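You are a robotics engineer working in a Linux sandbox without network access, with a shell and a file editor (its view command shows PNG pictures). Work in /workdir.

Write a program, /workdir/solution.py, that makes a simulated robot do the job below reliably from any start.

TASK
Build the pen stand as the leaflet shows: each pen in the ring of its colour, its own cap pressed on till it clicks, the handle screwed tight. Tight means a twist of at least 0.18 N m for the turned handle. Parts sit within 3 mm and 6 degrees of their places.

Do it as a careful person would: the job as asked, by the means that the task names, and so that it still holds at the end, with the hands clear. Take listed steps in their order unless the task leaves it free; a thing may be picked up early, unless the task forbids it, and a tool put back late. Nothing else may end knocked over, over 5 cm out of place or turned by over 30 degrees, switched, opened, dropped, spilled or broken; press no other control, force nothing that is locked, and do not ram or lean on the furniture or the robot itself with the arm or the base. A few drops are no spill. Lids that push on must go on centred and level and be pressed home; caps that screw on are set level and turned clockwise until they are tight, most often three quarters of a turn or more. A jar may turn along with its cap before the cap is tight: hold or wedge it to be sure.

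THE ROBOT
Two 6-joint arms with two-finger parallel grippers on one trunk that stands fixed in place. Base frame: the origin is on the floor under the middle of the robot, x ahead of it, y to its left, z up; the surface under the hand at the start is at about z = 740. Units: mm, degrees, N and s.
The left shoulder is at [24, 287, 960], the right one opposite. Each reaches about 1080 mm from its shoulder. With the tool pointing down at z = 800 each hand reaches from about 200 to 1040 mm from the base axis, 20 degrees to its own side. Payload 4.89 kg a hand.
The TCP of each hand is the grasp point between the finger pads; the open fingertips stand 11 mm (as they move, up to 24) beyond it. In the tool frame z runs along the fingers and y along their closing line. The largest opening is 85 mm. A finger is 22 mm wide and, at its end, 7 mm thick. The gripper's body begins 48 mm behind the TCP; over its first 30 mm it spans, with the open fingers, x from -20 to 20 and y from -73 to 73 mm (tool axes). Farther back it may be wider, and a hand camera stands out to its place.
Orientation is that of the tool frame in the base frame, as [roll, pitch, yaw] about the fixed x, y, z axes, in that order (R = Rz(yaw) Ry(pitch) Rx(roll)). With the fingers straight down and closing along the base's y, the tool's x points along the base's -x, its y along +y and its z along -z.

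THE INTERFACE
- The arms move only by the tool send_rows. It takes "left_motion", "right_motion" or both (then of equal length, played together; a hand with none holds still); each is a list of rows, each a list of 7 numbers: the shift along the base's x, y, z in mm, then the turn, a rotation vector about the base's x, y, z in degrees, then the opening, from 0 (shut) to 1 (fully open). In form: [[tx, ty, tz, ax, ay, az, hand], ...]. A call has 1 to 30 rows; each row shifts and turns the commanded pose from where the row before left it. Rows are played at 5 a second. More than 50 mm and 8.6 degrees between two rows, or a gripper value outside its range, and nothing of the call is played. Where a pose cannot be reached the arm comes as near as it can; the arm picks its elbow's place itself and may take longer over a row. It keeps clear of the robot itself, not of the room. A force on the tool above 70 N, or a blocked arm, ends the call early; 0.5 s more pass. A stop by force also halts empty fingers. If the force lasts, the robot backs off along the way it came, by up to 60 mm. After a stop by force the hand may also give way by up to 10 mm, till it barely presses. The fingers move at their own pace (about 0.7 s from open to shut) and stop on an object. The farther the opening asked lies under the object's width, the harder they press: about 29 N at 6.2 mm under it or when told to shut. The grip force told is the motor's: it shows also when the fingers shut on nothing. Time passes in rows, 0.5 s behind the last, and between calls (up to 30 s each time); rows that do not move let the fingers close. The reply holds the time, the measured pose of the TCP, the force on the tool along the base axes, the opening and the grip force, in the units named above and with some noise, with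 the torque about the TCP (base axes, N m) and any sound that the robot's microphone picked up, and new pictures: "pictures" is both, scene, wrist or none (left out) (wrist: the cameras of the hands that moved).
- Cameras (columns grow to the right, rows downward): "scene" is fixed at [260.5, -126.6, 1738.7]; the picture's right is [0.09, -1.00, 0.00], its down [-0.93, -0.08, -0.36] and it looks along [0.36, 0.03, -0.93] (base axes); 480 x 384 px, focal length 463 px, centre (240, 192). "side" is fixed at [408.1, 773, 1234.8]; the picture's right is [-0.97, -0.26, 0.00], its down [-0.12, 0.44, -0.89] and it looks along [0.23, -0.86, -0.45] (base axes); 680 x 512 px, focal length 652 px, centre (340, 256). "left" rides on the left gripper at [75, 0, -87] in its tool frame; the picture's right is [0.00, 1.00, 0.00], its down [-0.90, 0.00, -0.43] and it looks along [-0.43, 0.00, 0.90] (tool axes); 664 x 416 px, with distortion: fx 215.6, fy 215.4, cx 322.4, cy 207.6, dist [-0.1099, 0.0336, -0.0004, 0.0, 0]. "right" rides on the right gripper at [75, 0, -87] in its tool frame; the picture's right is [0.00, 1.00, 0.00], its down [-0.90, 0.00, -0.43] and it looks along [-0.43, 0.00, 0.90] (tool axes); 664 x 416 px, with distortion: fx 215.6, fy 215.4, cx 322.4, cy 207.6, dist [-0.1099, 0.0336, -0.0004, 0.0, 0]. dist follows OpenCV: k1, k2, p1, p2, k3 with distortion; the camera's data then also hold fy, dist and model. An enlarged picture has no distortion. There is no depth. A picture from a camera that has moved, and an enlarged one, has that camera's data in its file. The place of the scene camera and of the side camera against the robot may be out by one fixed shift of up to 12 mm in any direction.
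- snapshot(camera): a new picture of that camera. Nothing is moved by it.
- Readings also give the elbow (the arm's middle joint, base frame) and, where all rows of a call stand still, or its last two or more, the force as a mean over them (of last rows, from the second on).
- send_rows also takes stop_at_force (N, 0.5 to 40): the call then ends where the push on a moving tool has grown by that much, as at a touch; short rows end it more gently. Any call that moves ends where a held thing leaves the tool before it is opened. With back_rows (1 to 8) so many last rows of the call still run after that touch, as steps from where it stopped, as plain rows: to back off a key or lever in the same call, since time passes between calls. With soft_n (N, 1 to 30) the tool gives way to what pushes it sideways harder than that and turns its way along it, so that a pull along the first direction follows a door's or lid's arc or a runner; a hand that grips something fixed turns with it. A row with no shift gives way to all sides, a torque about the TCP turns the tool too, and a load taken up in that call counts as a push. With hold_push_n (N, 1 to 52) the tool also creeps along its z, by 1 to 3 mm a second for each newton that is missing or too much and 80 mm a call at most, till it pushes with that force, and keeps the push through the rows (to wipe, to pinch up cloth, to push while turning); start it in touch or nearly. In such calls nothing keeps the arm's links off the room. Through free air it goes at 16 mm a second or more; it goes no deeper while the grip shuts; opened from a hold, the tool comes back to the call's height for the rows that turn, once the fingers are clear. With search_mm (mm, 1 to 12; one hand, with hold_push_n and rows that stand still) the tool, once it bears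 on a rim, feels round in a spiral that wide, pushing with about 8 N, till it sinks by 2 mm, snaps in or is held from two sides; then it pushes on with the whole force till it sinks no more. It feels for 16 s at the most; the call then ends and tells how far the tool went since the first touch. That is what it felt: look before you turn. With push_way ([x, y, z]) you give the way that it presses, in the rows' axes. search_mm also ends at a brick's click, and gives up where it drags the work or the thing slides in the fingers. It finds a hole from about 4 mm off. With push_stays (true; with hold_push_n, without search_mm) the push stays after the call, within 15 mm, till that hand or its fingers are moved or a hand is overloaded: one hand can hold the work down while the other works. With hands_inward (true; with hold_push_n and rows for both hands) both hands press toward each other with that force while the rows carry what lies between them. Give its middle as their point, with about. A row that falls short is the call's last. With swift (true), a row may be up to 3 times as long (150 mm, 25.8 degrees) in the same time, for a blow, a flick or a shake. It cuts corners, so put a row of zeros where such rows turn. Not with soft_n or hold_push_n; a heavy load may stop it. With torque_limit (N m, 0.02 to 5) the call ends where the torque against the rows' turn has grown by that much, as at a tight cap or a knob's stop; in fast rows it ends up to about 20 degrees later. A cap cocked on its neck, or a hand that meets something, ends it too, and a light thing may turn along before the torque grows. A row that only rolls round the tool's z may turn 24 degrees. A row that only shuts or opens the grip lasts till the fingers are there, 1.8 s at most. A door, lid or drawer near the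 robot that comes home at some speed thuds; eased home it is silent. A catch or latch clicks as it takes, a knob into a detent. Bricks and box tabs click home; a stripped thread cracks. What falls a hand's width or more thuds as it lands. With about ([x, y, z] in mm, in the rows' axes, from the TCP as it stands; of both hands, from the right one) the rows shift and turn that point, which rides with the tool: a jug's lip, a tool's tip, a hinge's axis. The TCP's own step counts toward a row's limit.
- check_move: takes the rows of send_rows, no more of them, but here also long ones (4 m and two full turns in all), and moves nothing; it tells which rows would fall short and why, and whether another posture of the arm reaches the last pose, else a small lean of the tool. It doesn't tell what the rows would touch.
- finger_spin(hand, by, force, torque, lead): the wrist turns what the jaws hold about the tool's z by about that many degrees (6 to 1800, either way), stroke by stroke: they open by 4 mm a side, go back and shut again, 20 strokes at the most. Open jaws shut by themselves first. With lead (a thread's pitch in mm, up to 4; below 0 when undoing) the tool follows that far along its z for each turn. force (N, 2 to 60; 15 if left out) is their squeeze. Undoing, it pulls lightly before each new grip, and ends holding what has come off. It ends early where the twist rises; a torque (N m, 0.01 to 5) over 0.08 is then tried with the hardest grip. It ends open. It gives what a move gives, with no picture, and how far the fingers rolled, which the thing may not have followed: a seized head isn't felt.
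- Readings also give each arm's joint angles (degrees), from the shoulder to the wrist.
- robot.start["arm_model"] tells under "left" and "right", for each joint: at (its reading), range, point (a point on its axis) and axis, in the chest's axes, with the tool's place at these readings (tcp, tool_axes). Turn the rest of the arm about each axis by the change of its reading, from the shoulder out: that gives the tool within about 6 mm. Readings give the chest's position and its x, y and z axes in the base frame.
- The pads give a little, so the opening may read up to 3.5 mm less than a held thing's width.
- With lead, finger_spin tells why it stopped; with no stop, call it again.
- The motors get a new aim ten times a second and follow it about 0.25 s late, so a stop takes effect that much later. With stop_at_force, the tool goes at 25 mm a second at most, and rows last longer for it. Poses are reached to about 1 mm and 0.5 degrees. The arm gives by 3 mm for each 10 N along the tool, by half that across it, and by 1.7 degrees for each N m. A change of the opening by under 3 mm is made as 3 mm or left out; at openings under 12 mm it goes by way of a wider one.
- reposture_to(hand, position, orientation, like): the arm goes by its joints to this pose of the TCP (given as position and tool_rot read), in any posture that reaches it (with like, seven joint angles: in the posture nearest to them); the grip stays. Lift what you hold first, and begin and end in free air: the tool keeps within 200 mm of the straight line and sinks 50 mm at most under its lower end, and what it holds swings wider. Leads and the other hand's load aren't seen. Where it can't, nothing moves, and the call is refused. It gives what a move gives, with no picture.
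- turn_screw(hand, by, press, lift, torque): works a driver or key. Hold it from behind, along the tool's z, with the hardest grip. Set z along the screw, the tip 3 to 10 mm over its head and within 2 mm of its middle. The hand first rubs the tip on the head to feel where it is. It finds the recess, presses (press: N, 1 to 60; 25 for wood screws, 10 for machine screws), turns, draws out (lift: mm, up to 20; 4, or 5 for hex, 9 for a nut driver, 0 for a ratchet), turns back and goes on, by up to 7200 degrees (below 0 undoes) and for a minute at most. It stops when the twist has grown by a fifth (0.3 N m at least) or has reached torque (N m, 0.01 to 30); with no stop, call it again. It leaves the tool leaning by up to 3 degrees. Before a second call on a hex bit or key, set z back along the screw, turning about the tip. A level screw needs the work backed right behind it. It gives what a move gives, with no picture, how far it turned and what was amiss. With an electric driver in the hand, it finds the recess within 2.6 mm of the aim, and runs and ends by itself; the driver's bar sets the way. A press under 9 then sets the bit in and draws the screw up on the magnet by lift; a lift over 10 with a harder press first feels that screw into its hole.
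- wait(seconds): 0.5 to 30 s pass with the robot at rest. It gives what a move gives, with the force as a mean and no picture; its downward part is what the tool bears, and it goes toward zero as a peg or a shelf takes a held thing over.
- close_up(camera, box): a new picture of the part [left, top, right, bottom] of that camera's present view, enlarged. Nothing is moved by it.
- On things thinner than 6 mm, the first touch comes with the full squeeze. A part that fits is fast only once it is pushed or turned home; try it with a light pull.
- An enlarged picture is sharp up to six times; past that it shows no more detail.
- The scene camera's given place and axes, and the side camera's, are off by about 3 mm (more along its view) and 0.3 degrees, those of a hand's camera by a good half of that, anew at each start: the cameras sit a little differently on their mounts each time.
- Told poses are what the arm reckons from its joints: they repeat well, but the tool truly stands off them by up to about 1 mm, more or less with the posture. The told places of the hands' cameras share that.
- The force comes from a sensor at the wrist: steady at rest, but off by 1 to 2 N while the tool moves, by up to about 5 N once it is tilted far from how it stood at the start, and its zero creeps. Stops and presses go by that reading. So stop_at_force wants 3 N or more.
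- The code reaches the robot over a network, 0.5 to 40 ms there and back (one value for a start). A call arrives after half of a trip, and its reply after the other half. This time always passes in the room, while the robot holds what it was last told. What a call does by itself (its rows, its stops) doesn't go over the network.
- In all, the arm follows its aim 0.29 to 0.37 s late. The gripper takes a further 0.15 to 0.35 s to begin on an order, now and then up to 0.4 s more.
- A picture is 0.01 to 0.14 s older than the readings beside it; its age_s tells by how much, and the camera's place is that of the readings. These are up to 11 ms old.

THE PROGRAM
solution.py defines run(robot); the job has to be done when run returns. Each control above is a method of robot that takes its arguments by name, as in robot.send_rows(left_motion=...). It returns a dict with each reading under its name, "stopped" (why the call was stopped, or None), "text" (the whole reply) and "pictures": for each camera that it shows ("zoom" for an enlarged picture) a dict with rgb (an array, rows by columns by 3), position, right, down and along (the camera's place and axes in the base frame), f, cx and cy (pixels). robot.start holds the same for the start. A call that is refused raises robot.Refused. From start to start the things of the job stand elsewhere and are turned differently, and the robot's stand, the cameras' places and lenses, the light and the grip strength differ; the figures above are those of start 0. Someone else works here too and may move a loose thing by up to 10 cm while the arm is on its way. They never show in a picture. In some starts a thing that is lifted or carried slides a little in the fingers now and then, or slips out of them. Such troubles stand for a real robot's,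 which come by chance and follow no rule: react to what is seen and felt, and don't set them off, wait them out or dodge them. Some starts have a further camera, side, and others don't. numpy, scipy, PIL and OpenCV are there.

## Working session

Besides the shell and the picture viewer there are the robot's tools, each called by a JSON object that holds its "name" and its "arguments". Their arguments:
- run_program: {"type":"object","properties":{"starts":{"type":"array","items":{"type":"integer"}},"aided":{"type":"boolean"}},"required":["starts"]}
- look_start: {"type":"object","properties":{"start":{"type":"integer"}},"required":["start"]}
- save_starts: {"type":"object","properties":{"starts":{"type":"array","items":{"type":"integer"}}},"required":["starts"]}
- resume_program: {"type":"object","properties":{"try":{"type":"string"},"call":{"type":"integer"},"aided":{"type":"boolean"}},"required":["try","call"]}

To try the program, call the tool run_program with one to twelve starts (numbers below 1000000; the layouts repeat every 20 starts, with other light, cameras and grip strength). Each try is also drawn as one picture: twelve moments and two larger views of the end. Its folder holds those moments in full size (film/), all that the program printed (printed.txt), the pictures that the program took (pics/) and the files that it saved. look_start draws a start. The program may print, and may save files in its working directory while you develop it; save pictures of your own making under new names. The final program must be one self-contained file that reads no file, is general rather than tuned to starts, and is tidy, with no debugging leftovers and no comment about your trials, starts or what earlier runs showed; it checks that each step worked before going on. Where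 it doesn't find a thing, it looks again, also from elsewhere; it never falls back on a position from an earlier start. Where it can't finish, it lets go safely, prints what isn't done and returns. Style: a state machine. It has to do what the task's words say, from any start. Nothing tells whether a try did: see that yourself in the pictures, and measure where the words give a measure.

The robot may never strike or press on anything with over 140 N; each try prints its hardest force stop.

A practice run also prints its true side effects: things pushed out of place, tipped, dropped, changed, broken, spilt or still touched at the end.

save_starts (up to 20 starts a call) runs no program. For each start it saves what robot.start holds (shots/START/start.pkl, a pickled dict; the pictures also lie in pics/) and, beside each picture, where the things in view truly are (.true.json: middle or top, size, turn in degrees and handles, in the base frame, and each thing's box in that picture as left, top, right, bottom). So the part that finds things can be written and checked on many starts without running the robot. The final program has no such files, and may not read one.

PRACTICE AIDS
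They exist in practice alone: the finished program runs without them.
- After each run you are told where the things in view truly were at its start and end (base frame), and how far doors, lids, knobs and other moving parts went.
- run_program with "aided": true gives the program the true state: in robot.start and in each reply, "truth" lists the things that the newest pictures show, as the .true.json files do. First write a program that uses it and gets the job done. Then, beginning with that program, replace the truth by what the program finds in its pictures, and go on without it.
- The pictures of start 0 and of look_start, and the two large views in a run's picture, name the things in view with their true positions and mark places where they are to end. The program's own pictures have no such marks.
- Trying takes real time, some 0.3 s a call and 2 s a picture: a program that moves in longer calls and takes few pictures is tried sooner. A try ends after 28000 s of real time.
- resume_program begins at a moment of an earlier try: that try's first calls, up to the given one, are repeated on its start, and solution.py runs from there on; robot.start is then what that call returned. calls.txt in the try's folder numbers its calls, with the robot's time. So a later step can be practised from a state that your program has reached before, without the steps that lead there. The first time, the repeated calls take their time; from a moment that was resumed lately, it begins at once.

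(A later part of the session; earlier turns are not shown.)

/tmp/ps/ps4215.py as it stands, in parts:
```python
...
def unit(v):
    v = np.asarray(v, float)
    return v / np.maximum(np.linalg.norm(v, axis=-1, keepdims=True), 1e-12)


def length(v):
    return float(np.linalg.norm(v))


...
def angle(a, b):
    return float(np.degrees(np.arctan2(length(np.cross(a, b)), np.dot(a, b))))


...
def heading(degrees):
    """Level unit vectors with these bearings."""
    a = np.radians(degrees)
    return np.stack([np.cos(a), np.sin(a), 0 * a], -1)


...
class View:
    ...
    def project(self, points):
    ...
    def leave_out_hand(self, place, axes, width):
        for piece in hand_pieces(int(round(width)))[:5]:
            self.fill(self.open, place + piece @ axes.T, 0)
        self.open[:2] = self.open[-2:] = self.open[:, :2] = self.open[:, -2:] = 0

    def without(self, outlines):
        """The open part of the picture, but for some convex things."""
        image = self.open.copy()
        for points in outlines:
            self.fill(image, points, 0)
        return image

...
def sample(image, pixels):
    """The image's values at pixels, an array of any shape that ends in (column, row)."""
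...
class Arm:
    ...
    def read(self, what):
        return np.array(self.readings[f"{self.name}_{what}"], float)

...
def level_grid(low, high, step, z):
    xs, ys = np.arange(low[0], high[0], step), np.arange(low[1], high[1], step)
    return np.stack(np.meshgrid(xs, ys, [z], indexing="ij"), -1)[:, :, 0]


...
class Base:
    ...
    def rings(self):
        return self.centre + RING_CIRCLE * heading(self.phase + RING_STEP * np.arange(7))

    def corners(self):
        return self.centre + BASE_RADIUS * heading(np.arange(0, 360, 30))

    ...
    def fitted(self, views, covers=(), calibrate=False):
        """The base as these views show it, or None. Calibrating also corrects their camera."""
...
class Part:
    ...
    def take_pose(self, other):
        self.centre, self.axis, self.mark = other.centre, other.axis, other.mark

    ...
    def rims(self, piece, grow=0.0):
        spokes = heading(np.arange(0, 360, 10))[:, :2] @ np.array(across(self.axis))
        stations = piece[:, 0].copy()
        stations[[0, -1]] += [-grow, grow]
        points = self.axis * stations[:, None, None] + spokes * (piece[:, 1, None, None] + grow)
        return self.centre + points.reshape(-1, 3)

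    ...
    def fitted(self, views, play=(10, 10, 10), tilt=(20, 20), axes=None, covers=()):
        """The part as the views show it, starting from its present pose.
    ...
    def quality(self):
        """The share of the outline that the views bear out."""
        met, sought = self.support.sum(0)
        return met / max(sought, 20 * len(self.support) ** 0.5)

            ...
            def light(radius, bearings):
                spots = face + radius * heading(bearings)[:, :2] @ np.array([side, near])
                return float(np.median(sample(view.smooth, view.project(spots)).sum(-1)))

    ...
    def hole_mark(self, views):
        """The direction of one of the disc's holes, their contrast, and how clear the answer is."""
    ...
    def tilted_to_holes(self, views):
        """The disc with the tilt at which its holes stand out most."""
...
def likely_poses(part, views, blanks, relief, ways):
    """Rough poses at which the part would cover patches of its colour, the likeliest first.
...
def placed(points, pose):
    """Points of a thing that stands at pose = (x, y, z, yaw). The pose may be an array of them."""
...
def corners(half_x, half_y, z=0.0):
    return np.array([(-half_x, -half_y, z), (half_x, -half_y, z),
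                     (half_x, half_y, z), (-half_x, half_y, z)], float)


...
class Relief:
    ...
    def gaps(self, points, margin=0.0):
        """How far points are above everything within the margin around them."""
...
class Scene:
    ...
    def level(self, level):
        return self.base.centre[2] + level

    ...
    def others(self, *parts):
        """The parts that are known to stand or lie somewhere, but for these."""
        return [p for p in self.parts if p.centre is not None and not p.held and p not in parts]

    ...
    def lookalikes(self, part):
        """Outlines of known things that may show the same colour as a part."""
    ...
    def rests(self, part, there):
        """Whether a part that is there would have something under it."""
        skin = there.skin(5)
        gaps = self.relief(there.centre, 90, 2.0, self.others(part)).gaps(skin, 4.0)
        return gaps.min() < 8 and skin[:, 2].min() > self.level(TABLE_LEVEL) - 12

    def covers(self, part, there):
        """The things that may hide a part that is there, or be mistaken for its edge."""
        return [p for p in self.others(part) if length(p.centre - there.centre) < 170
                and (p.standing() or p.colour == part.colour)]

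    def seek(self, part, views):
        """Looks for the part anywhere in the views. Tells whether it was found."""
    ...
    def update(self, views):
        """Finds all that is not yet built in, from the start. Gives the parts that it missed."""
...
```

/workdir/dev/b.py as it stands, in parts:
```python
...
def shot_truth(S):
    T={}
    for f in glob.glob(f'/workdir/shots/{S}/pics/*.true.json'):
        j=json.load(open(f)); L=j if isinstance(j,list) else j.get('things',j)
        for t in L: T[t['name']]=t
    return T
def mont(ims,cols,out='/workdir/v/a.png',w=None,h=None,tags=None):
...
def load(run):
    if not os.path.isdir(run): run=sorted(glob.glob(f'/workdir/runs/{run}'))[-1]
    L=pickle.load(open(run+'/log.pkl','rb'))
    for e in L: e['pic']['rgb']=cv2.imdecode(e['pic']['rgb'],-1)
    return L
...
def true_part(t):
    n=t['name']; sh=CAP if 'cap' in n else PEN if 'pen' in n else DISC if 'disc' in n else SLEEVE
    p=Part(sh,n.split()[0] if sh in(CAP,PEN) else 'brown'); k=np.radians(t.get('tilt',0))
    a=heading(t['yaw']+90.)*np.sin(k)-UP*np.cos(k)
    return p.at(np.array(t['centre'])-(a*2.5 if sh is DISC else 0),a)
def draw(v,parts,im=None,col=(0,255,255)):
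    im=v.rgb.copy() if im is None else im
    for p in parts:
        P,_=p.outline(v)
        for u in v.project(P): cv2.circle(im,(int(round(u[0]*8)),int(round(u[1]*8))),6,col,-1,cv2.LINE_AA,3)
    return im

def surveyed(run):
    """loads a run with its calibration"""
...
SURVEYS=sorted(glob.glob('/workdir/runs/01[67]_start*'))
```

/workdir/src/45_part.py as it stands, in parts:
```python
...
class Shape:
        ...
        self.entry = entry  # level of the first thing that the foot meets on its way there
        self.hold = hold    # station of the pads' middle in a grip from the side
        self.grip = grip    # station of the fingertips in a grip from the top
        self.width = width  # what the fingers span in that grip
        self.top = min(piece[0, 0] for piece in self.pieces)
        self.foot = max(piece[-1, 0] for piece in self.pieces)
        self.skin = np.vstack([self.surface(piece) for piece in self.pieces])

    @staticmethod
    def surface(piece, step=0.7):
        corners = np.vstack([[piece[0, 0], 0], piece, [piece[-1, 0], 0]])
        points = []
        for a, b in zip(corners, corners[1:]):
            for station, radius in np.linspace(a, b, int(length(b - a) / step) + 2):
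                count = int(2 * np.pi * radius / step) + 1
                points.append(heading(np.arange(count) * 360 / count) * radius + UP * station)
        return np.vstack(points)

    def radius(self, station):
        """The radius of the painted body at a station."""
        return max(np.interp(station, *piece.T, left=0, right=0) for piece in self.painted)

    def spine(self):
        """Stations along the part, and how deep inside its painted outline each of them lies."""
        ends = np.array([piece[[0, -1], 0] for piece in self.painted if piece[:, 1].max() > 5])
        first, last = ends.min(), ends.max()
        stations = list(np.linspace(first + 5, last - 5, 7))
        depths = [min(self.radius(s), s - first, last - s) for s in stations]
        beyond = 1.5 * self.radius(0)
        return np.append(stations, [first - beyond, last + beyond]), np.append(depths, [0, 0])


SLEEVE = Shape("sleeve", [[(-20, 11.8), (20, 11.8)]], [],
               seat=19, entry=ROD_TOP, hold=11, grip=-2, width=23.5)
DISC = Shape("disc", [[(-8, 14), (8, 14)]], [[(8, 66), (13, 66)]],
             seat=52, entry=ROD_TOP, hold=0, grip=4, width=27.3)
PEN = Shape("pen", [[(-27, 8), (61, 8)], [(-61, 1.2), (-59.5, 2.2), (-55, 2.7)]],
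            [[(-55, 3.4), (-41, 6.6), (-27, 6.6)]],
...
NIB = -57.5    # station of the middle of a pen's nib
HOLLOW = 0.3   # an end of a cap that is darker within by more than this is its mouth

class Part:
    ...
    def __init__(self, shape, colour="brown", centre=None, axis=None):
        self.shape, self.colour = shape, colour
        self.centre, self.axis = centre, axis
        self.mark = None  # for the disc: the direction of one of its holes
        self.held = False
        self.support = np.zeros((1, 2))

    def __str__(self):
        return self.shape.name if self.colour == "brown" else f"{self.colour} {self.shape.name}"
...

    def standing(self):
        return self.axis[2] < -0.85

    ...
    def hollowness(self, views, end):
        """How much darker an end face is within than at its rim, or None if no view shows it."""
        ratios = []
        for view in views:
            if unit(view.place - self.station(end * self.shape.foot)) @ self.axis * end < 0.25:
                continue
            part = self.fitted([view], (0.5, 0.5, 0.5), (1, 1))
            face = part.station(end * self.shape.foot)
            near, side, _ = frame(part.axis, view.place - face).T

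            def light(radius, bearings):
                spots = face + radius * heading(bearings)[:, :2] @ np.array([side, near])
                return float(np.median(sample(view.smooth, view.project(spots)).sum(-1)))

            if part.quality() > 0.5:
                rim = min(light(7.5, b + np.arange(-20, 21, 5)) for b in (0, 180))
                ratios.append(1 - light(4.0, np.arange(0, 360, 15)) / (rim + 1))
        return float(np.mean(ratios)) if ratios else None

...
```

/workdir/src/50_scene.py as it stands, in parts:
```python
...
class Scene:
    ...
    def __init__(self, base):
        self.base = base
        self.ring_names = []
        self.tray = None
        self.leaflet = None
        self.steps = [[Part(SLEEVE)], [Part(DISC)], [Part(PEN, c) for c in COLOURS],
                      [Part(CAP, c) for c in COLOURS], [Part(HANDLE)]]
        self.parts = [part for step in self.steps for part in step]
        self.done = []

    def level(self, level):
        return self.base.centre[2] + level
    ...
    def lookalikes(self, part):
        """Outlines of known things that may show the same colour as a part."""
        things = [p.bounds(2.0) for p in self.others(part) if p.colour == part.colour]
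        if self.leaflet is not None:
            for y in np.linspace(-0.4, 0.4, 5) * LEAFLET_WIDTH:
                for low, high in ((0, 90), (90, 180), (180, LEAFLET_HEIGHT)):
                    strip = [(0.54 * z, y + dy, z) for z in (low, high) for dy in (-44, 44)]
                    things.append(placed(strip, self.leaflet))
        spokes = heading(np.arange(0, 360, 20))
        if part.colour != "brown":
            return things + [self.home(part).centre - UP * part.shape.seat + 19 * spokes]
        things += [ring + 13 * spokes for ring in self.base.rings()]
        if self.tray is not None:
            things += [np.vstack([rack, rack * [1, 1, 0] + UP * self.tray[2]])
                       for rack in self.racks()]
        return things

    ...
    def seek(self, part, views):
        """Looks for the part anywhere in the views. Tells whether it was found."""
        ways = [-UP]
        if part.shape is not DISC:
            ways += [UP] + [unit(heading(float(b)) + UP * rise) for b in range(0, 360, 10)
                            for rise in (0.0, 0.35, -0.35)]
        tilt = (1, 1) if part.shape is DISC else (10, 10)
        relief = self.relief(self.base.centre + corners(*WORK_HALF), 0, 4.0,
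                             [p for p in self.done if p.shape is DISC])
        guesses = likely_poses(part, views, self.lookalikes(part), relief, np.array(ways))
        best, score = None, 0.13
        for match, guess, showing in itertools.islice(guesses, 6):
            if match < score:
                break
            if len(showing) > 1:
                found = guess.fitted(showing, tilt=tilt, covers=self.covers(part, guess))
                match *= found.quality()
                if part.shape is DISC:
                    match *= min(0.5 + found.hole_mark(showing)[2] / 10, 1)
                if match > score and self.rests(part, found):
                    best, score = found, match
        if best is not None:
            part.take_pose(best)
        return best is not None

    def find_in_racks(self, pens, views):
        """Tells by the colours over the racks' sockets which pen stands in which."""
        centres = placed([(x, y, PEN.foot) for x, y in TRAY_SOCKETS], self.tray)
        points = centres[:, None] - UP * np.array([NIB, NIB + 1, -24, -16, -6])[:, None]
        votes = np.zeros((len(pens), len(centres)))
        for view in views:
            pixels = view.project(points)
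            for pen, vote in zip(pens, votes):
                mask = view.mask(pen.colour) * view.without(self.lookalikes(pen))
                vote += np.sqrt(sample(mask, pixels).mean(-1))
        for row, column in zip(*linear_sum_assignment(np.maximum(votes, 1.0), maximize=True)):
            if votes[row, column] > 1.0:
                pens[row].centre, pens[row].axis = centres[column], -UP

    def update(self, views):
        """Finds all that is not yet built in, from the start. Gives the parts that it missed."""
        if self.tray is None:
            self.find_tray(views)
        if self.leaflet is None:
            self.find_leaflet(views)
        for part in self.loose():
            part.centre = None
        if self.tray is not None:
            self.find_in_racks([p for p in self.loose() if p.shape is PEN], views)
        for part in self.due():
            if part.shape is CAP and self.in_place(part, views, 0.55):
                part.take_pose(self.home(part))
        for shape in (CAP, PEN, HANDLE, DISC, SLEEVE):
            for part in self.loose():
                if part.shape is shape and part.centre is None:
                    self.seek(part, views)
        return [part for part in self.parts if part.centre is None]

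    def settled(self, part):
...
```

View /workdir/v/a.png

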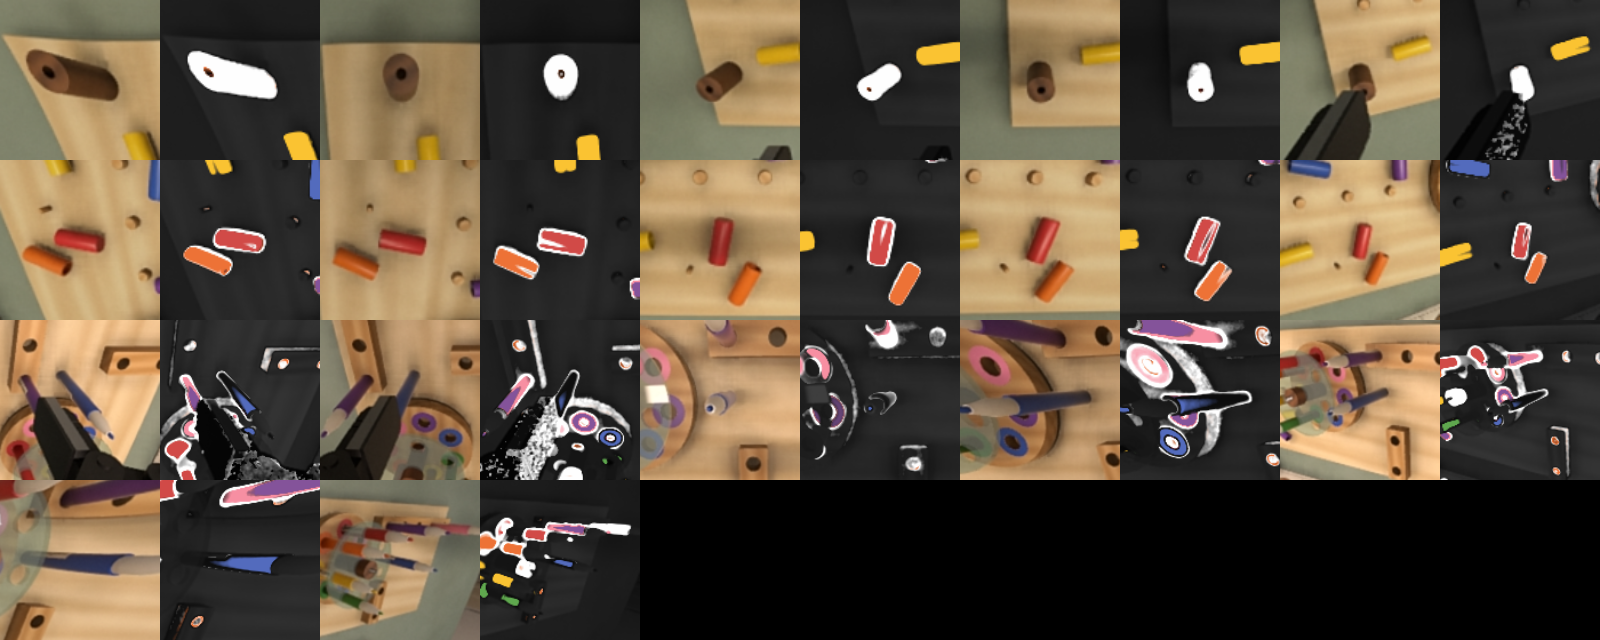

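```bash
cd /workdir/dev && cat > t7.py <<'E'
from b import *
import b
lp=b.likely_poses
def spy(part,*a):
    for m,g,sh in lp(part,*a):
        if part.colour=='brown' or part.shape is PEN:
            f=g.fitted(sh,tilt=(10,10)) if len(sh)>1 else g
            print('  ',part,'%.2f'%m,g.centre,g.axis,len(sh),'q%.2f'%f.quality(),f.centre)
        yield m,g,sh
b.likely_poses=spy
L,sc,S,st=surveyed('021_start8'); es=[e for e in L if e['tag'].startswith('survey')][:10]; vs=[e['v'] for e in es]
sc.update(vs); print(sc.leaflet)
L,sc,S,st=surveyed('021_start4'); es=[e for e in L if e['tag'].startswith('survey') and 220<e['n']<243]; vs=[e['v'] for e in es]
j,_=pickle.load(open('/workdir/runs/021_start4/states/220_survey.pkl','rb')); sc=j.scene
sc.update(vs)
E
python t7.py
```

```text
   handle 0.70 [ 498.35 -153.11  759.99] [-0.34  0.94  0.  ] 4 q0.85 [ 497.37 -153.66  757.82]
   handle 0.66 [ 496.18 -149.43  755.99] [ 0.34 -0.94  0.  ] 4 q0.57 [ 495.04 -148.17  757.69]
   handle 0.58 [ 501.94 -162.43  759.99] [ 0.34 -0.94  0.  ] 4 q0.51 [ 497.4 -153.3  759.1]
   disc 0.67 [ 692.2  -329.27  767.99] [-0. -0. -1.] 4 q0.82 [ 694.72 -333.45  761.95]
   disc 0.61 [674.3  292.2  759.99] [-0. -0. -1.] 4 q1.00 [673.22 287.2  764.32]
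   disc 0.59 [ 695.03 -337.32  755.99] [-0. -0. -1.] 4 q0.80 [ 694.62 -332.13  761.76]
   sleeve 0.63 [ 669.55 -190.37  759.99] [-0.98  0.17  0.  ] 4 q0.94 [ 671.47 -189.9   758.63]
   sleeve 0.63 [ 669.55 -190.37  759.99] [ 0.98 -0.17  0.  ] 4 q0.94 [ 671.47 -189.9   758.64]
   sleeve 0.59 [ 694.38 -332.52  775.99] [-0. -0. -1.] 4 q1.00 [ 694.07 -332.07  772.23]
[806.26  17.03 739.99   5.5 ]
   handle 0.62 [ 765.84 -192.83  752.31] [-0.17 -0.98  0.  ] 4 q0.77 [ 764.67 -199.12  751.53]
   handle 0.57 [ 764.68 -174.29  756.31] [-0.17 -0.98  0.  ] 4 q0.41 [ 764.81 -182.16  752.59]
   handle 0.57 [ 760.21 -198.66  756.31] [0. 1. 0.] 4 q0.51 [ 762.26 -200.05  754.2 ]
   handle 0.55 [ 760.63 -205.96  756.31] [-0. -1.  0.] 4 q0.84 [ 765.51 -204.67  750.4 ]
   handle 0.53 [ 754.16 -193.75  764.31] [-0. -1.  0.] 4 q0.84 [ 763.34 -199.6   753.01]
   handle 0.53 [ 763.86 -212.06  752.31] [0. 1. 0.] 4 q0.52 [ 762.   -215.32  753.39]
```

```bash
cd /workdir && cat > dev/ed.py <<'E'
class F:
    def __init__(s,n):
        import glob; s.p=glob.glob(f'/workdir/src/{n}*.py')[0]; s.s=open(s.p).read()
    def __enter__(s): return s
    def __exit__(s,e,*a):
        if e is None: open(s.p,'w').write(s.s)
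    def rep(s,a,b):
        assert a in s.s,a
        s.s=s.s.replace(a,b)
    def between(s,a,b,new):
        i=s.s.index(a); j=s.s.index(b,i) if b else len(s.s); s.s=s.s[:i]+new+s.s[j:]
E
cd dev && python - <<'E'
from ed import F
with F(45) as f:
    f.rep("HOLLOW = 0.3   # an end","HOLLOW = 0.26  # an end")
    f.rep('''        self.support = np.zeros((1, 2))
''','''        self.support = np.zeros((1, 2))
        self.misses = []  # places where close views did not show it
''')
    f.rep('''    def standing(self):''','''    def credit(self, centres):
        """How far to trust a sign of the part at each place, after the misses there."""
        counts = sum(np.linalg.norm(centres - miss, axis=-1) < 20 for miss in self.misses)
        return 0.6 ** counts

    def standing(self):''')
    f.between('''                return float(np.median(sample(view.smooth''','''        return float(np.mean(ratios))''','''                return np.log(np.median(sample(view.smooth, view.project(spots)), axis=0) + 8)

            if part.quality() > 0.5:
                within = light(4.0, np.arange(0, 360, 15))
                ratios.append(min(np.max(light(7.3, b + np.arange(-20, 21, 5)) - within)
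                                  for b in (0, 180)))
''')
    f.rep("self.axis * end < 0.25:","self.axis * end < 0.2:")
with F(50) as f:
    f.rep("for p in self.others(part) if p.colour == part.colour]","for p in self.others(part)\n                  if part.colour in (p.colour, \"brown\") or p.shape is CAP]")
    f.rep('''            ways += [UP] + [unit(heading(float(b)) + UP * rise) for b in range(0, 360, 10)
                            for rise in (0.0, 0.35, -0.35)]
''','''            ways += [UP] + [unit(heading(float(b)) + UP * rise) for b in range(0, 360, 10)
                            for rise in (0.0, 0.35, -0.35) + leaning * (0.8, -0.8, 1.7, -1.7)]
''')
    f.rep('''        ways = [-UP]
''','''        ways, leaning = [-UP], part in self.dropped
''')
    f.rep('''        self.done = []
''','''        self.done = []
        self.dropped = set()
''')
    f.rep("match *= found.quality()","match *= found.quality() * part.credit(found.centre)")
    f.between("    def find_in_racks(","    def update(",'''    def votes(self, pen, centres, views):
        """In about how many views a pen's colour shows over each place where it might stand."""
        points = centres[:, None] - UP * np.array([NIB, NIB + 1, -24, -16, -6])[:, None]
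        blanks, votes = self.lookalikes(pen), 0
        for view in views:
            mask = view.mask(pen.colour) * view.without(blanks)
            votes += np.sqrt(sample(mask, view.project(points)).mean(-1))
        return votes * pen.credit(centres)

    def find_in_racks(self, pens, views):
        """Tells by the colours over the racks' sockets which pen stands in which."""
        centres = placed([(x, y, PEN.foot) for x, y in TRAY_SOCKETS], self.tray)
        votes = np.reshape([self.votes(pen, centres, views) for pen in pens], (-1, len(centres)))
        for row, column in zip(*linear_sum_assignment(np.maximum(votes, 1.0), maximize=True)):
            if votes[row, column] > 1.0:
                pens[row].centre, pens[row].axis = centres[column], -UP

    def find_standing(self, pen, views):
        """Looks for a pen that stands on its foot anywhere."""
        low, high = (self.base.centre[:2] + side * np.array(WORK_HALF) for side in (-1, 1))
        feet = level_grid(low, high, 4.0, 0.0).reshape(-1, 3)
        relief = self.relief(feet, 0, 4.0, [p for p in self.done if p.shape is DISC])
        feet[:, 2] = -relief.gaps(feet)
        feet = np.vstack([feet[feet[:, 2] < self.level(DISC_TOP + 3)],
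                          self.base.rings(), self.base.rings() + UP * (PEN.seat - PEN.foot)])
        votes = self.votes(pen, feet + UP * PEN.foot, views)
        self.best = votes.max(), feet, votes
        if votes.max() > 1.5:
            pen.centre, pen.axis = feet[np.argmax(votes)] + UP * PEN.foot, -UP

''')
E
cat > t8.py <<'E'
from b import *
import time
for run in SURVEYS[::2]+sorted(glob.glob('/workdir/runs/021*')):
    L,sc,S,st=surveyed(run); T={str(p):p for p in map(true_part,shot_truth(S%20).values())}
    vs=[e['v'] for e in L if e['tag'].startswith('survey')][:10]; t=time.time(); miss=sc.update(vs); t=time.time()-t
    o=[]
    for p in sc.parts:
        q=T.get(str(p))
        if p.centre is None or q is None: continue
        a=angle(p.axis,q.axis); a=min(a,180-a) if p.shape in(CAP,SLEEVE) else a
        if length(p.centre-q.centre)>6 or a>13: o.append(f'{p} {p.centre-q.centre} {a:.0f}')
    w=[];t1=time.time()
    for p in sc.steps[2]:
        c=p.centre; sc.find_standing(p,vs); _,feet,v=sc.best; far=np.linalg.norm(feet[:,:2]-c[:2],axis=1)>40
        w.append('%.1f/%.1f'%(sc.votes(p,c[None],vs)[0],v[far].max())); p.centre=c
    print(S,'%.1fs %.1fs'%(t,(time.time()-t1)/7),'missing',*miss,*o,'|',*w)
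L,sc,S,st=surveyed('021_start4'); es=[e for e in L if e['tag'].startswith('survey') and 220<e['n']<243]; vs=[e['v'] for e in es]
j,_=pickle.load(open('/workdir/runs/021_start4/states/220_survey.pkl','rb')); sc=j.scene; sc.dropped=set()
for p in sc.parts: p.misses=[]
p=sc.update(vs)[0]; sc.find_standing(p,vs); print(p,p.centre,sc.best[0])
E
python t8.py
```

```text
1 7.1s 0.5s missing | 4.0/1.0 4.0/1.8 3.4/0.8 4.9/1.2 3.0/0.4 4.7/0.9 3.5/1.7
12 9.4s 0.4s missing | 3.7/0.8 2.6/1.5 3.2/0.9 5.0/1.6 3.6/0.6 4.7/1.2 4.0/1.4
3 7.6s 0.3s missing | 3.9/1.1 4.2/1.8 3.0/0.8 4.3/1.3 2.5/0.5 4.7/1.2 3.0/1.7
6 6.1s 0.3s missing | 3.9/0.9 2.2/1.7 2.8/0.9 5.0/1.7 3.5/0.6 4.6/1.2 3.4/1.3
1 8.7s 0.4s missing | 4.0/1.0 4.0/1.8 3.7/0.8 5.0/1.3 2.8/0.5 4.0/0.8 3.3/1.4
3 6.1s 0.4s missing | 3.9/1.0 4.2/2.0 3.3/0.8 4.5/1.4 2.5/0.6 4.1/1.2 3.0/1.4
4 10.7s 0.5s missing | 4.1/1.0 4.1/2.3 3.9/0.8 4.2/1.3 2.8/0.5 4.0/0.8 3.6/1.3
5 9.8s 0.4s missing | 4.1/1.3 4.3/1.9 3.8/0.9 5.4/1.3 3.4/0.6 4.1/0.8 3.8/1.4
6 9.5s 0.5s missing | 3.9/0.9 2.2/1.8 3.6/0.9 5.1/1.8 3.5/0.6 3.9/1.2 3.8/1.1
7 10.7s 0.5s missing | 3.7/1.0 1.2/1.6 3.6/0.9 4.7/1.5 3.0/0.6 3.9/1.0 3.7/1.4
8 10.1s 0.4s missing | 3.9/1.1 4.0/2.0 3.5/1.0 3.8/1.2 2.7/0.6 3.7/0.8 3.5/1.5
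9 7.0s 0.3s missing | 4.0/0.8 3.6/1.9 3.4/0.9 4.2/1.3 2.8/0.5 3.9/0.8 3.3/1.4
blue pen [553.48 188.15 812.31] 3.2046561
```

```bash
cd /workdir/dev && python - <<'E'
from ed import F
with F(50) as f:
    f.rep("        self.dropped = set()\n","")
    f.between('''        ways, leaning = [-UP]''','''    def votes(''','''        flat, steep = (unit([way + UP * rise for way in heading(np.arange(0, 360, 10))
                             for rise in rises]) for rises in ((0, 0.35, -0.35), (0.8, -0.8, 2, -2)))
        groups = [[-UP]] if part.shape is DISC else [[-UP, UP, *flat], steep]
        tilt = (1, 1) if part.shape is DISC else (10, 10)
        relief = self.relief(self.base.centre + corners(*WORK_HALF), 0, 4.0,
                             [p for p in self.done if p.shape is DISC])
        best, score = None, 0.13
        for ways in groups:
            guesses = likely_poses(part, views, self.lookalikes(part), relief, np.array(ways))
            for match, guess, showing in itertools.islice(guesses, 6):
                if match < score:
                    break
                if len(showing) > 1:
                    found = guess.fitted(showing, tilt=tilt, covers=self.covers(part, guess))
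                    match *= found.quality() * part.credit(found.centre)
                    if part.shape is DISC:
                        match *= min(0.5 + found.hole_mark(showing)[2] / 10, 1)
                    if match > score and self.rests(part, found):
                        best, score = found, match
            if score > 0.35:
                break
        if best is not None:
            part.take_pose(best)
        return best is not None

''')
    f.between("    def votes(","    def update(",'''    @staticmethod
    def votes(pen, centres, views, blanks=()):
        """In about how many views a pen's colour shows over each place where it might stand."""
        points = centres[:, None] - UP * np.array([NIB, NIB + 1, -24, -16, -6])[:, None]
        shares = [sample(view.mask(pen.colour) * view.without(blanks), view.project(points))
                  for view in views]
        return np.sqrt(np.mean(shares, axis=-1)).sum(0) * pen.credit(centres)

    def find_in_racks(self, pens, views):
        """Tells by the colours over the racks' sockets which pen stands in which."""
        centres = placed([(x, y, PEN.foot) for x, y in TRAY_SOCKETS], self.tray)
        votes = np.reshape([self.votes(pen, centres, views) for pen in pens], (-1, len(centres)))
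        for row, column in zip(*linear_sum_assignment(np.maximum(votes, VOTES), maximize=True)):
            if votes[row, column] > VOTES:
                pens[row].centre, pens[row].axis = centres[column], -UP

    def find_standing(self, pen, views):
        """Looks for a pen that stands on its foot anywhere, in the stand too."""
        low, high = (self.base.centre[:2] + side * np.array(WORK_HALF) for side in (-1, 1))
        feet = level_grid(low, high, 4.0, 0.0).reshape(-1, 3)
        relief = self.relief(feet, 0, 4.0, [p for p in self.done if p.shape is DISC])
        feet[:, 2] = -relief.gaps(feet)
        feet = np.vstack([feet[feet[:, 2] < self.level(DISC_TOP + 3)],
                          self.base.rings(), self.base.rings() + UP * (PEN.seat - PEN.foot)])
        votes = self.votes(pen, feet + UP * PEN.foot, views, self.lookalikes(pen))
        if votes.max() > VOTES:
            pen.centre, pen.axis = feet[np.argmax(votes)] + UP * PEN.foot, -UP

''')
    f.rep('''                if part.shape is shape and part.centre is None:
                    self.seek(part, views)
''','''                if part.shape is shape and part.centre is None:
                    if not self.seek(part, views) and shape is PEN:
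                        self.find_standing(part, views)
''')
with F(45) as f:
    f.rep("HOLLOW = 0.26","VOTES = 1.6    # in how many views a standing pen has to show\nHOLLOW = 0.26")
E
cat > t8.py <<'E'
from b import *
import time
for run in SURVEYS+sorted(glob.glob('/workdir/runs/021*')):
    L,sc,S,st=surveyed(run); T={str(p):p for p in map(true_part,shot_truth(S%20).values())}
    vs=[e['v'] for e in L if e['tag'].startswith('survey')][:10]; t=time.time(); miss=sc.update(vs); t=time.time()-t
    o=[]
    for p in sc.parts:
        q=T.get(str(p))
        if p.centre is None or q is None: continue
        a=angle(p.axis,q.axis); a=min(a,180-a) if p.shape in(CAP,SLEEVE) else a
        if length(p.centre-q.centre)>6 or a>13: o.append(f'{p} {p.centre-q.centre} {a:.0f}')
    C=np.array([T[str(p)].centre for p in sc.steps[2]]); V=np.array([sc.votes(p,C,vs) for p in sc.steps[2]])
    print(S,'%.1fs'%t,'missing',*miss,*o,'|',np.diag(V),(V-np.diag(np.diag(V))).max(1))
E
python t8.py
```

```text
1 8.2s missing | [4.01 5.28 3.22 5.05 2.98 4.94 3.45] [0.18 0.   0.   0.   0.   0.   0.86]
14 5.6s missing | [4.22 5.3  3.55 5.6  3.53 4.95 4.03] [0.   0.   0.   0.   0.   0.   0.71]
12 6.4s missing | [4.09 5.2  3.18 5.45 3.37 4.98 3.97] [0.48 0.   0.   0.   0.   0.39 0.29]
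16 8.3s missing | [3.92 5.   3.36 5.43 3.48 4.94 3.84] [0.   0.   0.   0.   0.   0.   0.52]
3 8.2s missing | [3.89 5.41 3.24 4.79 2.82 5.01 3.41] [0.17 0.   0.   0.   0.   0.05 0.79]
33 8.5s missing | [3.94 5.37 2.95 5.05 2.84 4.91 3.81] [0.04 0.   0.   0.   0.   0.09 1.04]
6 6.0s missing | [4.02 5.38 3.23 5.68 3.47 4.96 3.87] [0.   0.   0.   0.   0.   0.03 0.73]
7 7.1s missing | [4.07 5.47 3.26 5.37 3.26 4.92 3.81] [0.02 0.   0.   0.   0.   0.   0.78]
1 6.1s missing | [4.05 5.27 3.63 4.96 2.89 4.02 3.32] [0.18 0.   0.   0.   0.   0.   0.86]
3 9.0s missing | [4.09 5.42 3.81 5.05 2.86 4.13 3.37] [0.2  0.   0.   0.   0.   0.   0.94]
4 6.6s missing | [4.14 5.16 3.75 4.06 2.83 4.03 3.67] [0.24 0.   0.   0.   0.   0.1  0.85]
5 7.7s missing | [4.08 5.73 3.76 5.63 3.4  4.05 3.79] [0.01 0.   0.   0.   0.   0.   0.95]
6 6.6s missing | [4.09 5.27 3.71 5.67 3.55 4.03 3.92] [0.  0.  0.  0.  0.  0.  0.7]
7 10.4s missing | [4.09 5.46 3.77 5.21 3.15 4.22 3.92] [0.01 0.   0.   0.   0.   0.   0.89]
8 9.0s missing | [4.03 5.36 3.93 4.83 3.06 3.82 3.55] [0.15 0.   0.   0.   0.   0.06 1.1 ]
9 8.2s missing | [4.09 5.14 3.75 4.88 2.89 3.95 3.36] [0.14 0.   0.   0.   0.   0.   0.8 ]
```

```bash
cd /workdir/dev && cat > t7.py <<'E'
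from b import *
ims=[]
L,sc,S,st=surveyed('021_start8')
for tag,k in (('insert yellow pen',0),('insert red pen',0),('verify green pen',0),('verify green cap',0)):
    es=[e for e in L if e['tag']==tag][:2]
    T={str(true_part(t)):true_part(t) for t in es[-1]['truth'].values()}
    for e in es: ims.append(draw(e['v'],[T[tag.split(' ',1)[1]]]))
mont(ims,2,w=664)
E
python t7.py
```

```text
(no output)
```

View /workdir/v/a.png

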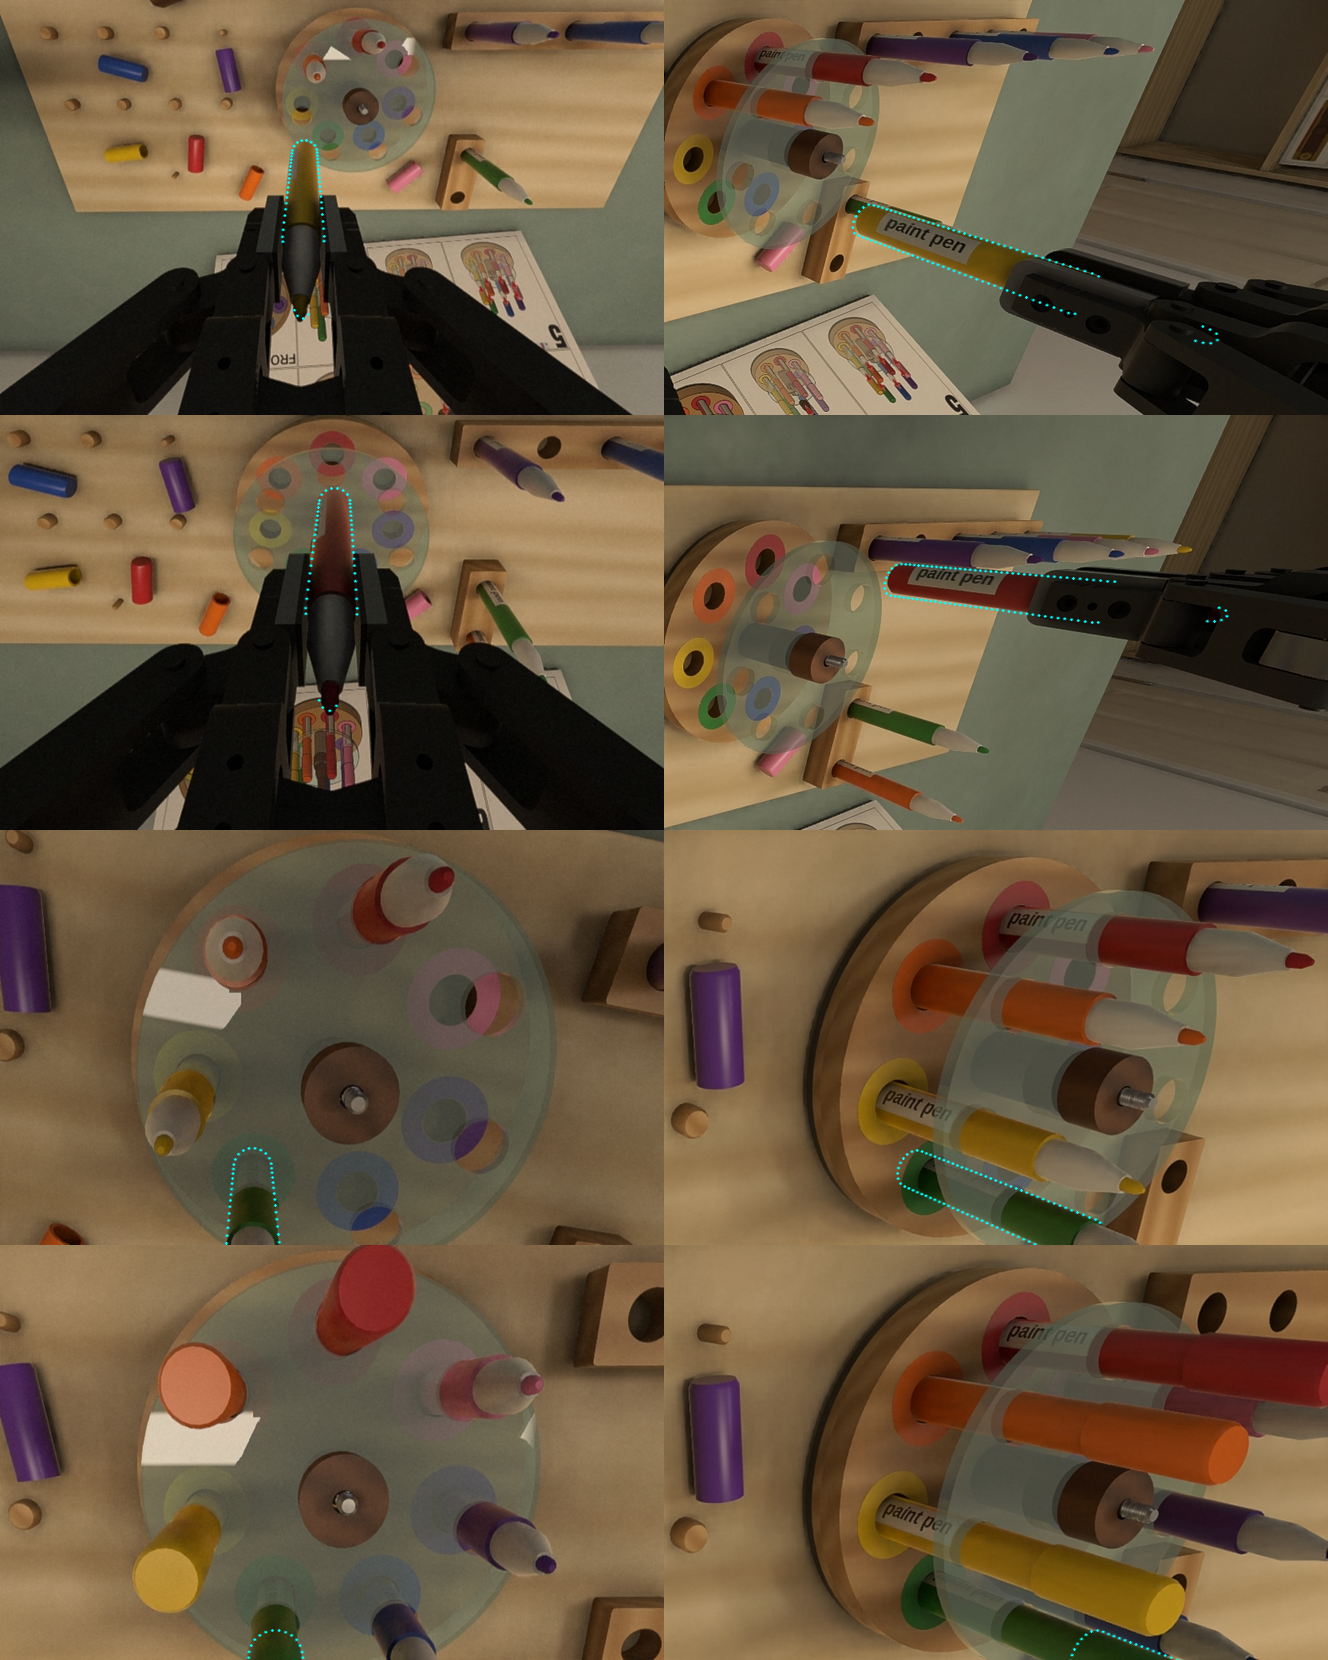

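```bash
cd /workdir && sed -n '/inspect sleeve/,/verify red pen/p' runs/021_start6/dev.txt | cut -c1-150; sed -n '/^7[0-9] /,/^10[0-2] /p' runs/021_start6/trace.txt | cut -c1-150 | head -30
```

```text
inspect sleeve #49 t66 r62
  study True 2 err [0.9,0.2,0.6] 0deg 
pick sleeve #53 t79 r68
  shift [-0.1,-0.2,0.0] cost 0.0 open 35.5 tilt 0
insert sleeve #58 t87 r74
  load True q0.88 d [0.4,-0.1,4.0] 1deg before err [0.3,0.0,5.2] 1deg after err [-0.1,-0.1,1.3] 1deg 
  feel True [0.4,-0.1,5.5] F [0.2,-0.5,1.4]
verify sleeve #68 t104 r91
inspect disc #71 t106 r93
  study True 2 err [0.9,-0.1,1.2] 10deg mark -0.3 
pick disc #76 t112 r98
  shift [-0.2,-0.0,-0.0] cost 0.0 open 39.3 tilt 0
insert disc #81 t120 r104
  load True q1.00 d [0.4,-0.1,-1.5] 1deg before err [1.1,0.2,0.7] 9deg mark -0.7 after err [0.7,0.1,2.3] 9deg mark -0.7 
  feel True [-0.3,0.1,26.3] F [-0.7,0.5,-2.3]
  feel True [-1.8,-0.2,26.9] F [-3.2,1.2,-1.5]
  feel True [-0.7,-1.4,26.8] F [-3.0,-2.1,-1.4]
  feel True [0.6,-1.0,25.1] F [-1.1,-2.8,-2.0]
  feel True [0.0,0.3,10.2] F [-0.8,1.0,0.8]
verify disc #102 t149 r132
  mark 4.4 clar 12.2
  in_place True disc err [1.2,0.7,1.1] 0deg mark -4.2
inspect pink cap SHIFT #105 t150 r151
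  study True 2 err [0.5,1.1,1.2] 1deg  hollow [2.9,-0.2]
pick pink cap SHIFT #110 t164 r158
  shift [0.1,-1.3,0.0] cost 0.7 open 29.2 tilt 0
set_aside pink cap SHIFT #115 t174 r163
  feel True [-0.3,-0.1,4.8] F [0.7,-0.1,0.8]
inspect orange cap SHIFT #120 t182 r173
  study True 2 err [2.3,0.6,1.2] 1deg  hollow [-9.0,-3.3]
pick orange cap SHIFT #125 t192 r180
  shift [-0.0,-0.2,0.0] cost 4.0 open 25.2 tilt 8
set_aside orange cap SHIFT #131 t202 r186
  feel True [0.5,-0.4,4.2] F [0.7,-0.1,1.8]
inspect red pen #136 t210 r192
  study True 2 err [-0.0,-0.1,1.4] 0deg 
pick red pen #141 t219 r197
  shift [-0.1,0.9,0.0] cost 0.7 open 28.0 tilt 0
insert red pen #147 t233 r204
  load True q0.89 d [-0.9,-0.1,-1.3] 1deg before err [0.0,0.0,0.8] 1deg after err [0.9,-0.1,2.1] 1deg 
  feel True [-0.1,0.5,63.9] F [-0.6,-0.3,2.8]
  feel True [0.1,-0.4,64.2] F [-0.7,0.0,2.8]
  feel True [-0.6,0.0,64.0] F [-0.1,0.5,1.7]
  feel True [-0.5,-0.3,63.8] F [-0.6,0.1,2.8]
  feel True [-0.1,0.2,63.7] F [-0.6,-0.1,1.6]
  feel True [0.4,-0.2,63.8] F [-0.3,0.3,2.5]
  feel True [-0.1,0.1,21.8] F [-0.2,0.4,1.4]
  feel True [0.5,-0.2,9.9] F [-0.1,0.0,1.9]
verify red pen #177 t275 r243
72 t108.1 send r 8 [-12.7,-279.8,81.2] o32.8  -> [540.8,-350.0,991.9] F [1.6,-0.3,0.5] w 33.2  
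73 t110.5 send l 7 [208.5,61.3,-139.0] o85.0  -> [748.9,271.4,852.1] F [0.5,-0.7,2.6] w 85.2  
75 t112.4 send l 6 [0.5,-52.7,0.3] o85.0  -> [749.7,218.9,853.0] F [-1.9,1.9,2.5] w 85.2  
77 t114.5 send l 5 [-42.0,25.4,-42.7] o39.3  -> [707.9,244.3,809.9] F [0.1,-0.2,0.3] w 39.6  
79 t117.4 send l 11 [-0.4,0.0,-25.6] o39.3 {'stop_at_force': 5.0} -> [708.2,244.0,784.5] F [-0.2,0.4,0.4] w 39.6  
80 t119.0 send l 2 [0.0,0.0,0.0] o0.0  -> [708.2,244.2,784.5] F [-0.1,0.1,0.9] w 27.2  
81 t120.4 send l 4 [0.0,-0.0,32.0] o0.0  -> [708.1,244.4,816.9] F [-0.6,0.7,-1.3] w 27.2  
82 t124.0 send l 14 [-156.8,-314.0,103.7] o0.0  -> [550.7,-70.2,920.8] F [-0.2,0.2,-0.3] w 27.2  
83 t125.0 send l 2 [0.6,0.6,-23.3] o0.0  -> [551.6,-69.2,897.1] F [-0.5,0.0,0.1] w 27.2  
86 t126.4 send l 2 [0.1,-0.2,-1.1] o0.0  -> [552.0,-69.3,896.1] F [-0.4,0.1,0.2] w 27.2  
87 t127.5 send l 2 [-0.3,-0.1,-9.1] o0.0  -> [551.6,-69.1,887.1] F [-0.5,0.2,0.3] w 27.2  
88 t130.3 send l 20 [0.1,-0.3,-48.1] o0.0 {'stop_at_force': 6} -> [551.4,-69.3,865.3] F [-0.7,0.5,-2.3] w 27.2 stopped in row 12 (left hand): the forc
89 t131.3 send l 2 [0.0,0.0,3.0] o0.0  -> [551.7,-69.4,869.4] F [-0.3,0.1,-0.8] w 27.2  
90 t132.3 send l 2 [1.7,0.0,1.9] o0.0  -> [552.2,-69.7,871.1] F [-3.4,1.3,-0.3] w 27.2  
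91 t133.7 send l 13 [1.2,0.3,-32.1] o0.0 {'stop_at_force': 6} -> [551.6,-69.6,865.9] F [-3.2,1.2,-1.5] w 27.2 stopped in row 5 (left hand): the force 
92 t134.7 send l 2 [0.0,0.0,3.0] o0.0  -> [552.8,-69.5,869.6] F [-4.5,0.7,-1.4] w 27.2  
93 t135.7 send l 2 [-0.3,1.6,2.3] o0.0  -> [552.4,-69.1,871.8] F [-3.4,-1.2,-1.6] w 27.2  
94 t137.3 send l 14 [0.1,1.2,-32.8] o0.0 {'stop_at_force': 6} -> [551.8,-69.3,865.8] F [-3.0,-2.1,-1.4] w 27.2 stopped in row 5 (left hand): the force
95 t138.3 send l 2 [0.0,0.0,3.0] o0.0  -> [552.0,-68.6,869.2] F [-3.8,-1.6,-1.7] w 27.2  
96 t139.3 send l 2 [-1.2,0.7,2.6] o0.0  -> [551.8,-68.2,871.5] F [-1.5,-2.2,-1.5] w 27.2  
97 t141.1 send l 14 [-1.0,0.3,-32.5] o0.0 {'stop_at_force': 6} -> [551.4,-68.9,864.1] F [-1.1,-2.8,-2.0] w 27.2 stopped in row 6 (left hand): the forc
98 t142.1 send l 2 [0.0,0.0,3.0] o0.0  -> [551.3,-68.0,867.7] F [-1.9,-1.9,-0.9] w 27.2  
99 t143.1 send l 2 [-1.3,-1.4,2.4] o0.0  -> [551.2,-68.3,870.3] F [2.9,0.0,-1.1] w 27.2  
100 t145.8 send l 13 [-1.2,-1.1,-31.3] o0.0 {'stop_at_force': 6} -> [550.0,-69.1,849.2] F [-0.8,1.0,0.8] w 26.9 stopped in row 11 (left hand): the for
```

```bash
cd /workdir/dev && cat > t9.py <<'E'
from b import *
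import time
ims=[]
for run in sorted(glob.glob('/workdir/runs/021*')):
    L,sc,S,st=surveyed(run); o=[]
    for tag in ('inspect disc','insert disc'):
        es=[e for e in L if e['tag']==tag][:2]; vs=[e['v'] for e in es]
        t=es[-1]['truth']['clear guide disc']; q=true_part(t)
        if tag[3]=='e':
            for e in es:
                o2='left' if e['cam']=='right' else 'right'; e['v'].leave_out_hand(*e['pose'][o2],e['state'][o2+'_grip_width'])
        p=q.at(q.centre,-UP).fitted(vs,tilt=(1,1)); t0=time.time(); r=p.tilted_to_holes(vs)
        h=q.at(q.centre,-UP).fitted(vs,tilt=(15,15))
        o.append(f'true {q.axis[:2]*57} holes {r.axis[:2]*57} hub {h.axis[:2]*57} c{r.hole_mark(vs)[1]:.2f}/{p.hole_mark(vs)[1]:.2f}')
        if S in (6,9):
            for v in vs:
                im=v.rgb.copy()
                for u in v.project(q.rims(DISC.pieces[1])): cv2.circle(im,tuple(np.int32(u)),1,(0,255,255),-1)
                ims.append(im)
    print(S,*o,sep=' | ')
mont(ims,2,w=664)
E
python t9.py
```

```text
1 | true [ 0. -0.] holes [3.01 1.74] hub [0.09 0.44] c1.60/1.60 | true [ 0.63 -0.77] holes [-3.01  0.05] hub [0.48 1.46] c1.03/0.77
3 | true [-0. -0.] holes [1.55 0.9 ] hub [ 0.23 -0.19] c1.68/1.64 | true [-0.22 -0.97] holes [-7.55 -4.36] hub [0.42 0.15] c1.05/0.89
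4 | true [-0.  0.] holes [3.01 1.74] hub [ 0.21 -0.11] c1.68/1.61 | true [-0.  0.] holes [-7.55 -0.91] hub [-1.54 -2.4 ] c1.07/0.90
5 | true [0. 0.] holes [-1.46 -0.85] hub [-0.04  0.12] c1.68/1.67 | true [0. 0.] holes [-0.    3.48] hub [-0.16  0.61] c1.10/0.93
6 | true [ 4.95 -8.57] holes [-6.02 -0.01] hub [-9.46  0.21] c1.61/1.28 | true [ 5.61 -6.93] holes [-4.56 -2.63] hub [-9.01 -2.86] c1.12/0.68
7 | true [-0. -0.] holes [ 1.55 -0.9 ] hub [0.29 0.03] c1.67/1.62 | true [-0. -0.] holes [-6.02  5.15] hub [0.22 0.64] c1.09/0.90
8 | true [-0. -0.] holes [1.55 0.9 ] hub [ 0.47 -0.09] c1.62/1.56 | true [-0. -0.] holes [ 1.55 -2.58] hub [-1.3   0.57] c1.07/0.87
9 | true [-0. -0.] holes [1.55 0.9 ] hub [0.15 0.12] c1.63/1.60 | true [-0.22 -0.97] holes [ 3.01 -1.74] hub [-1.23 -1.01] c1.02/0.84
```

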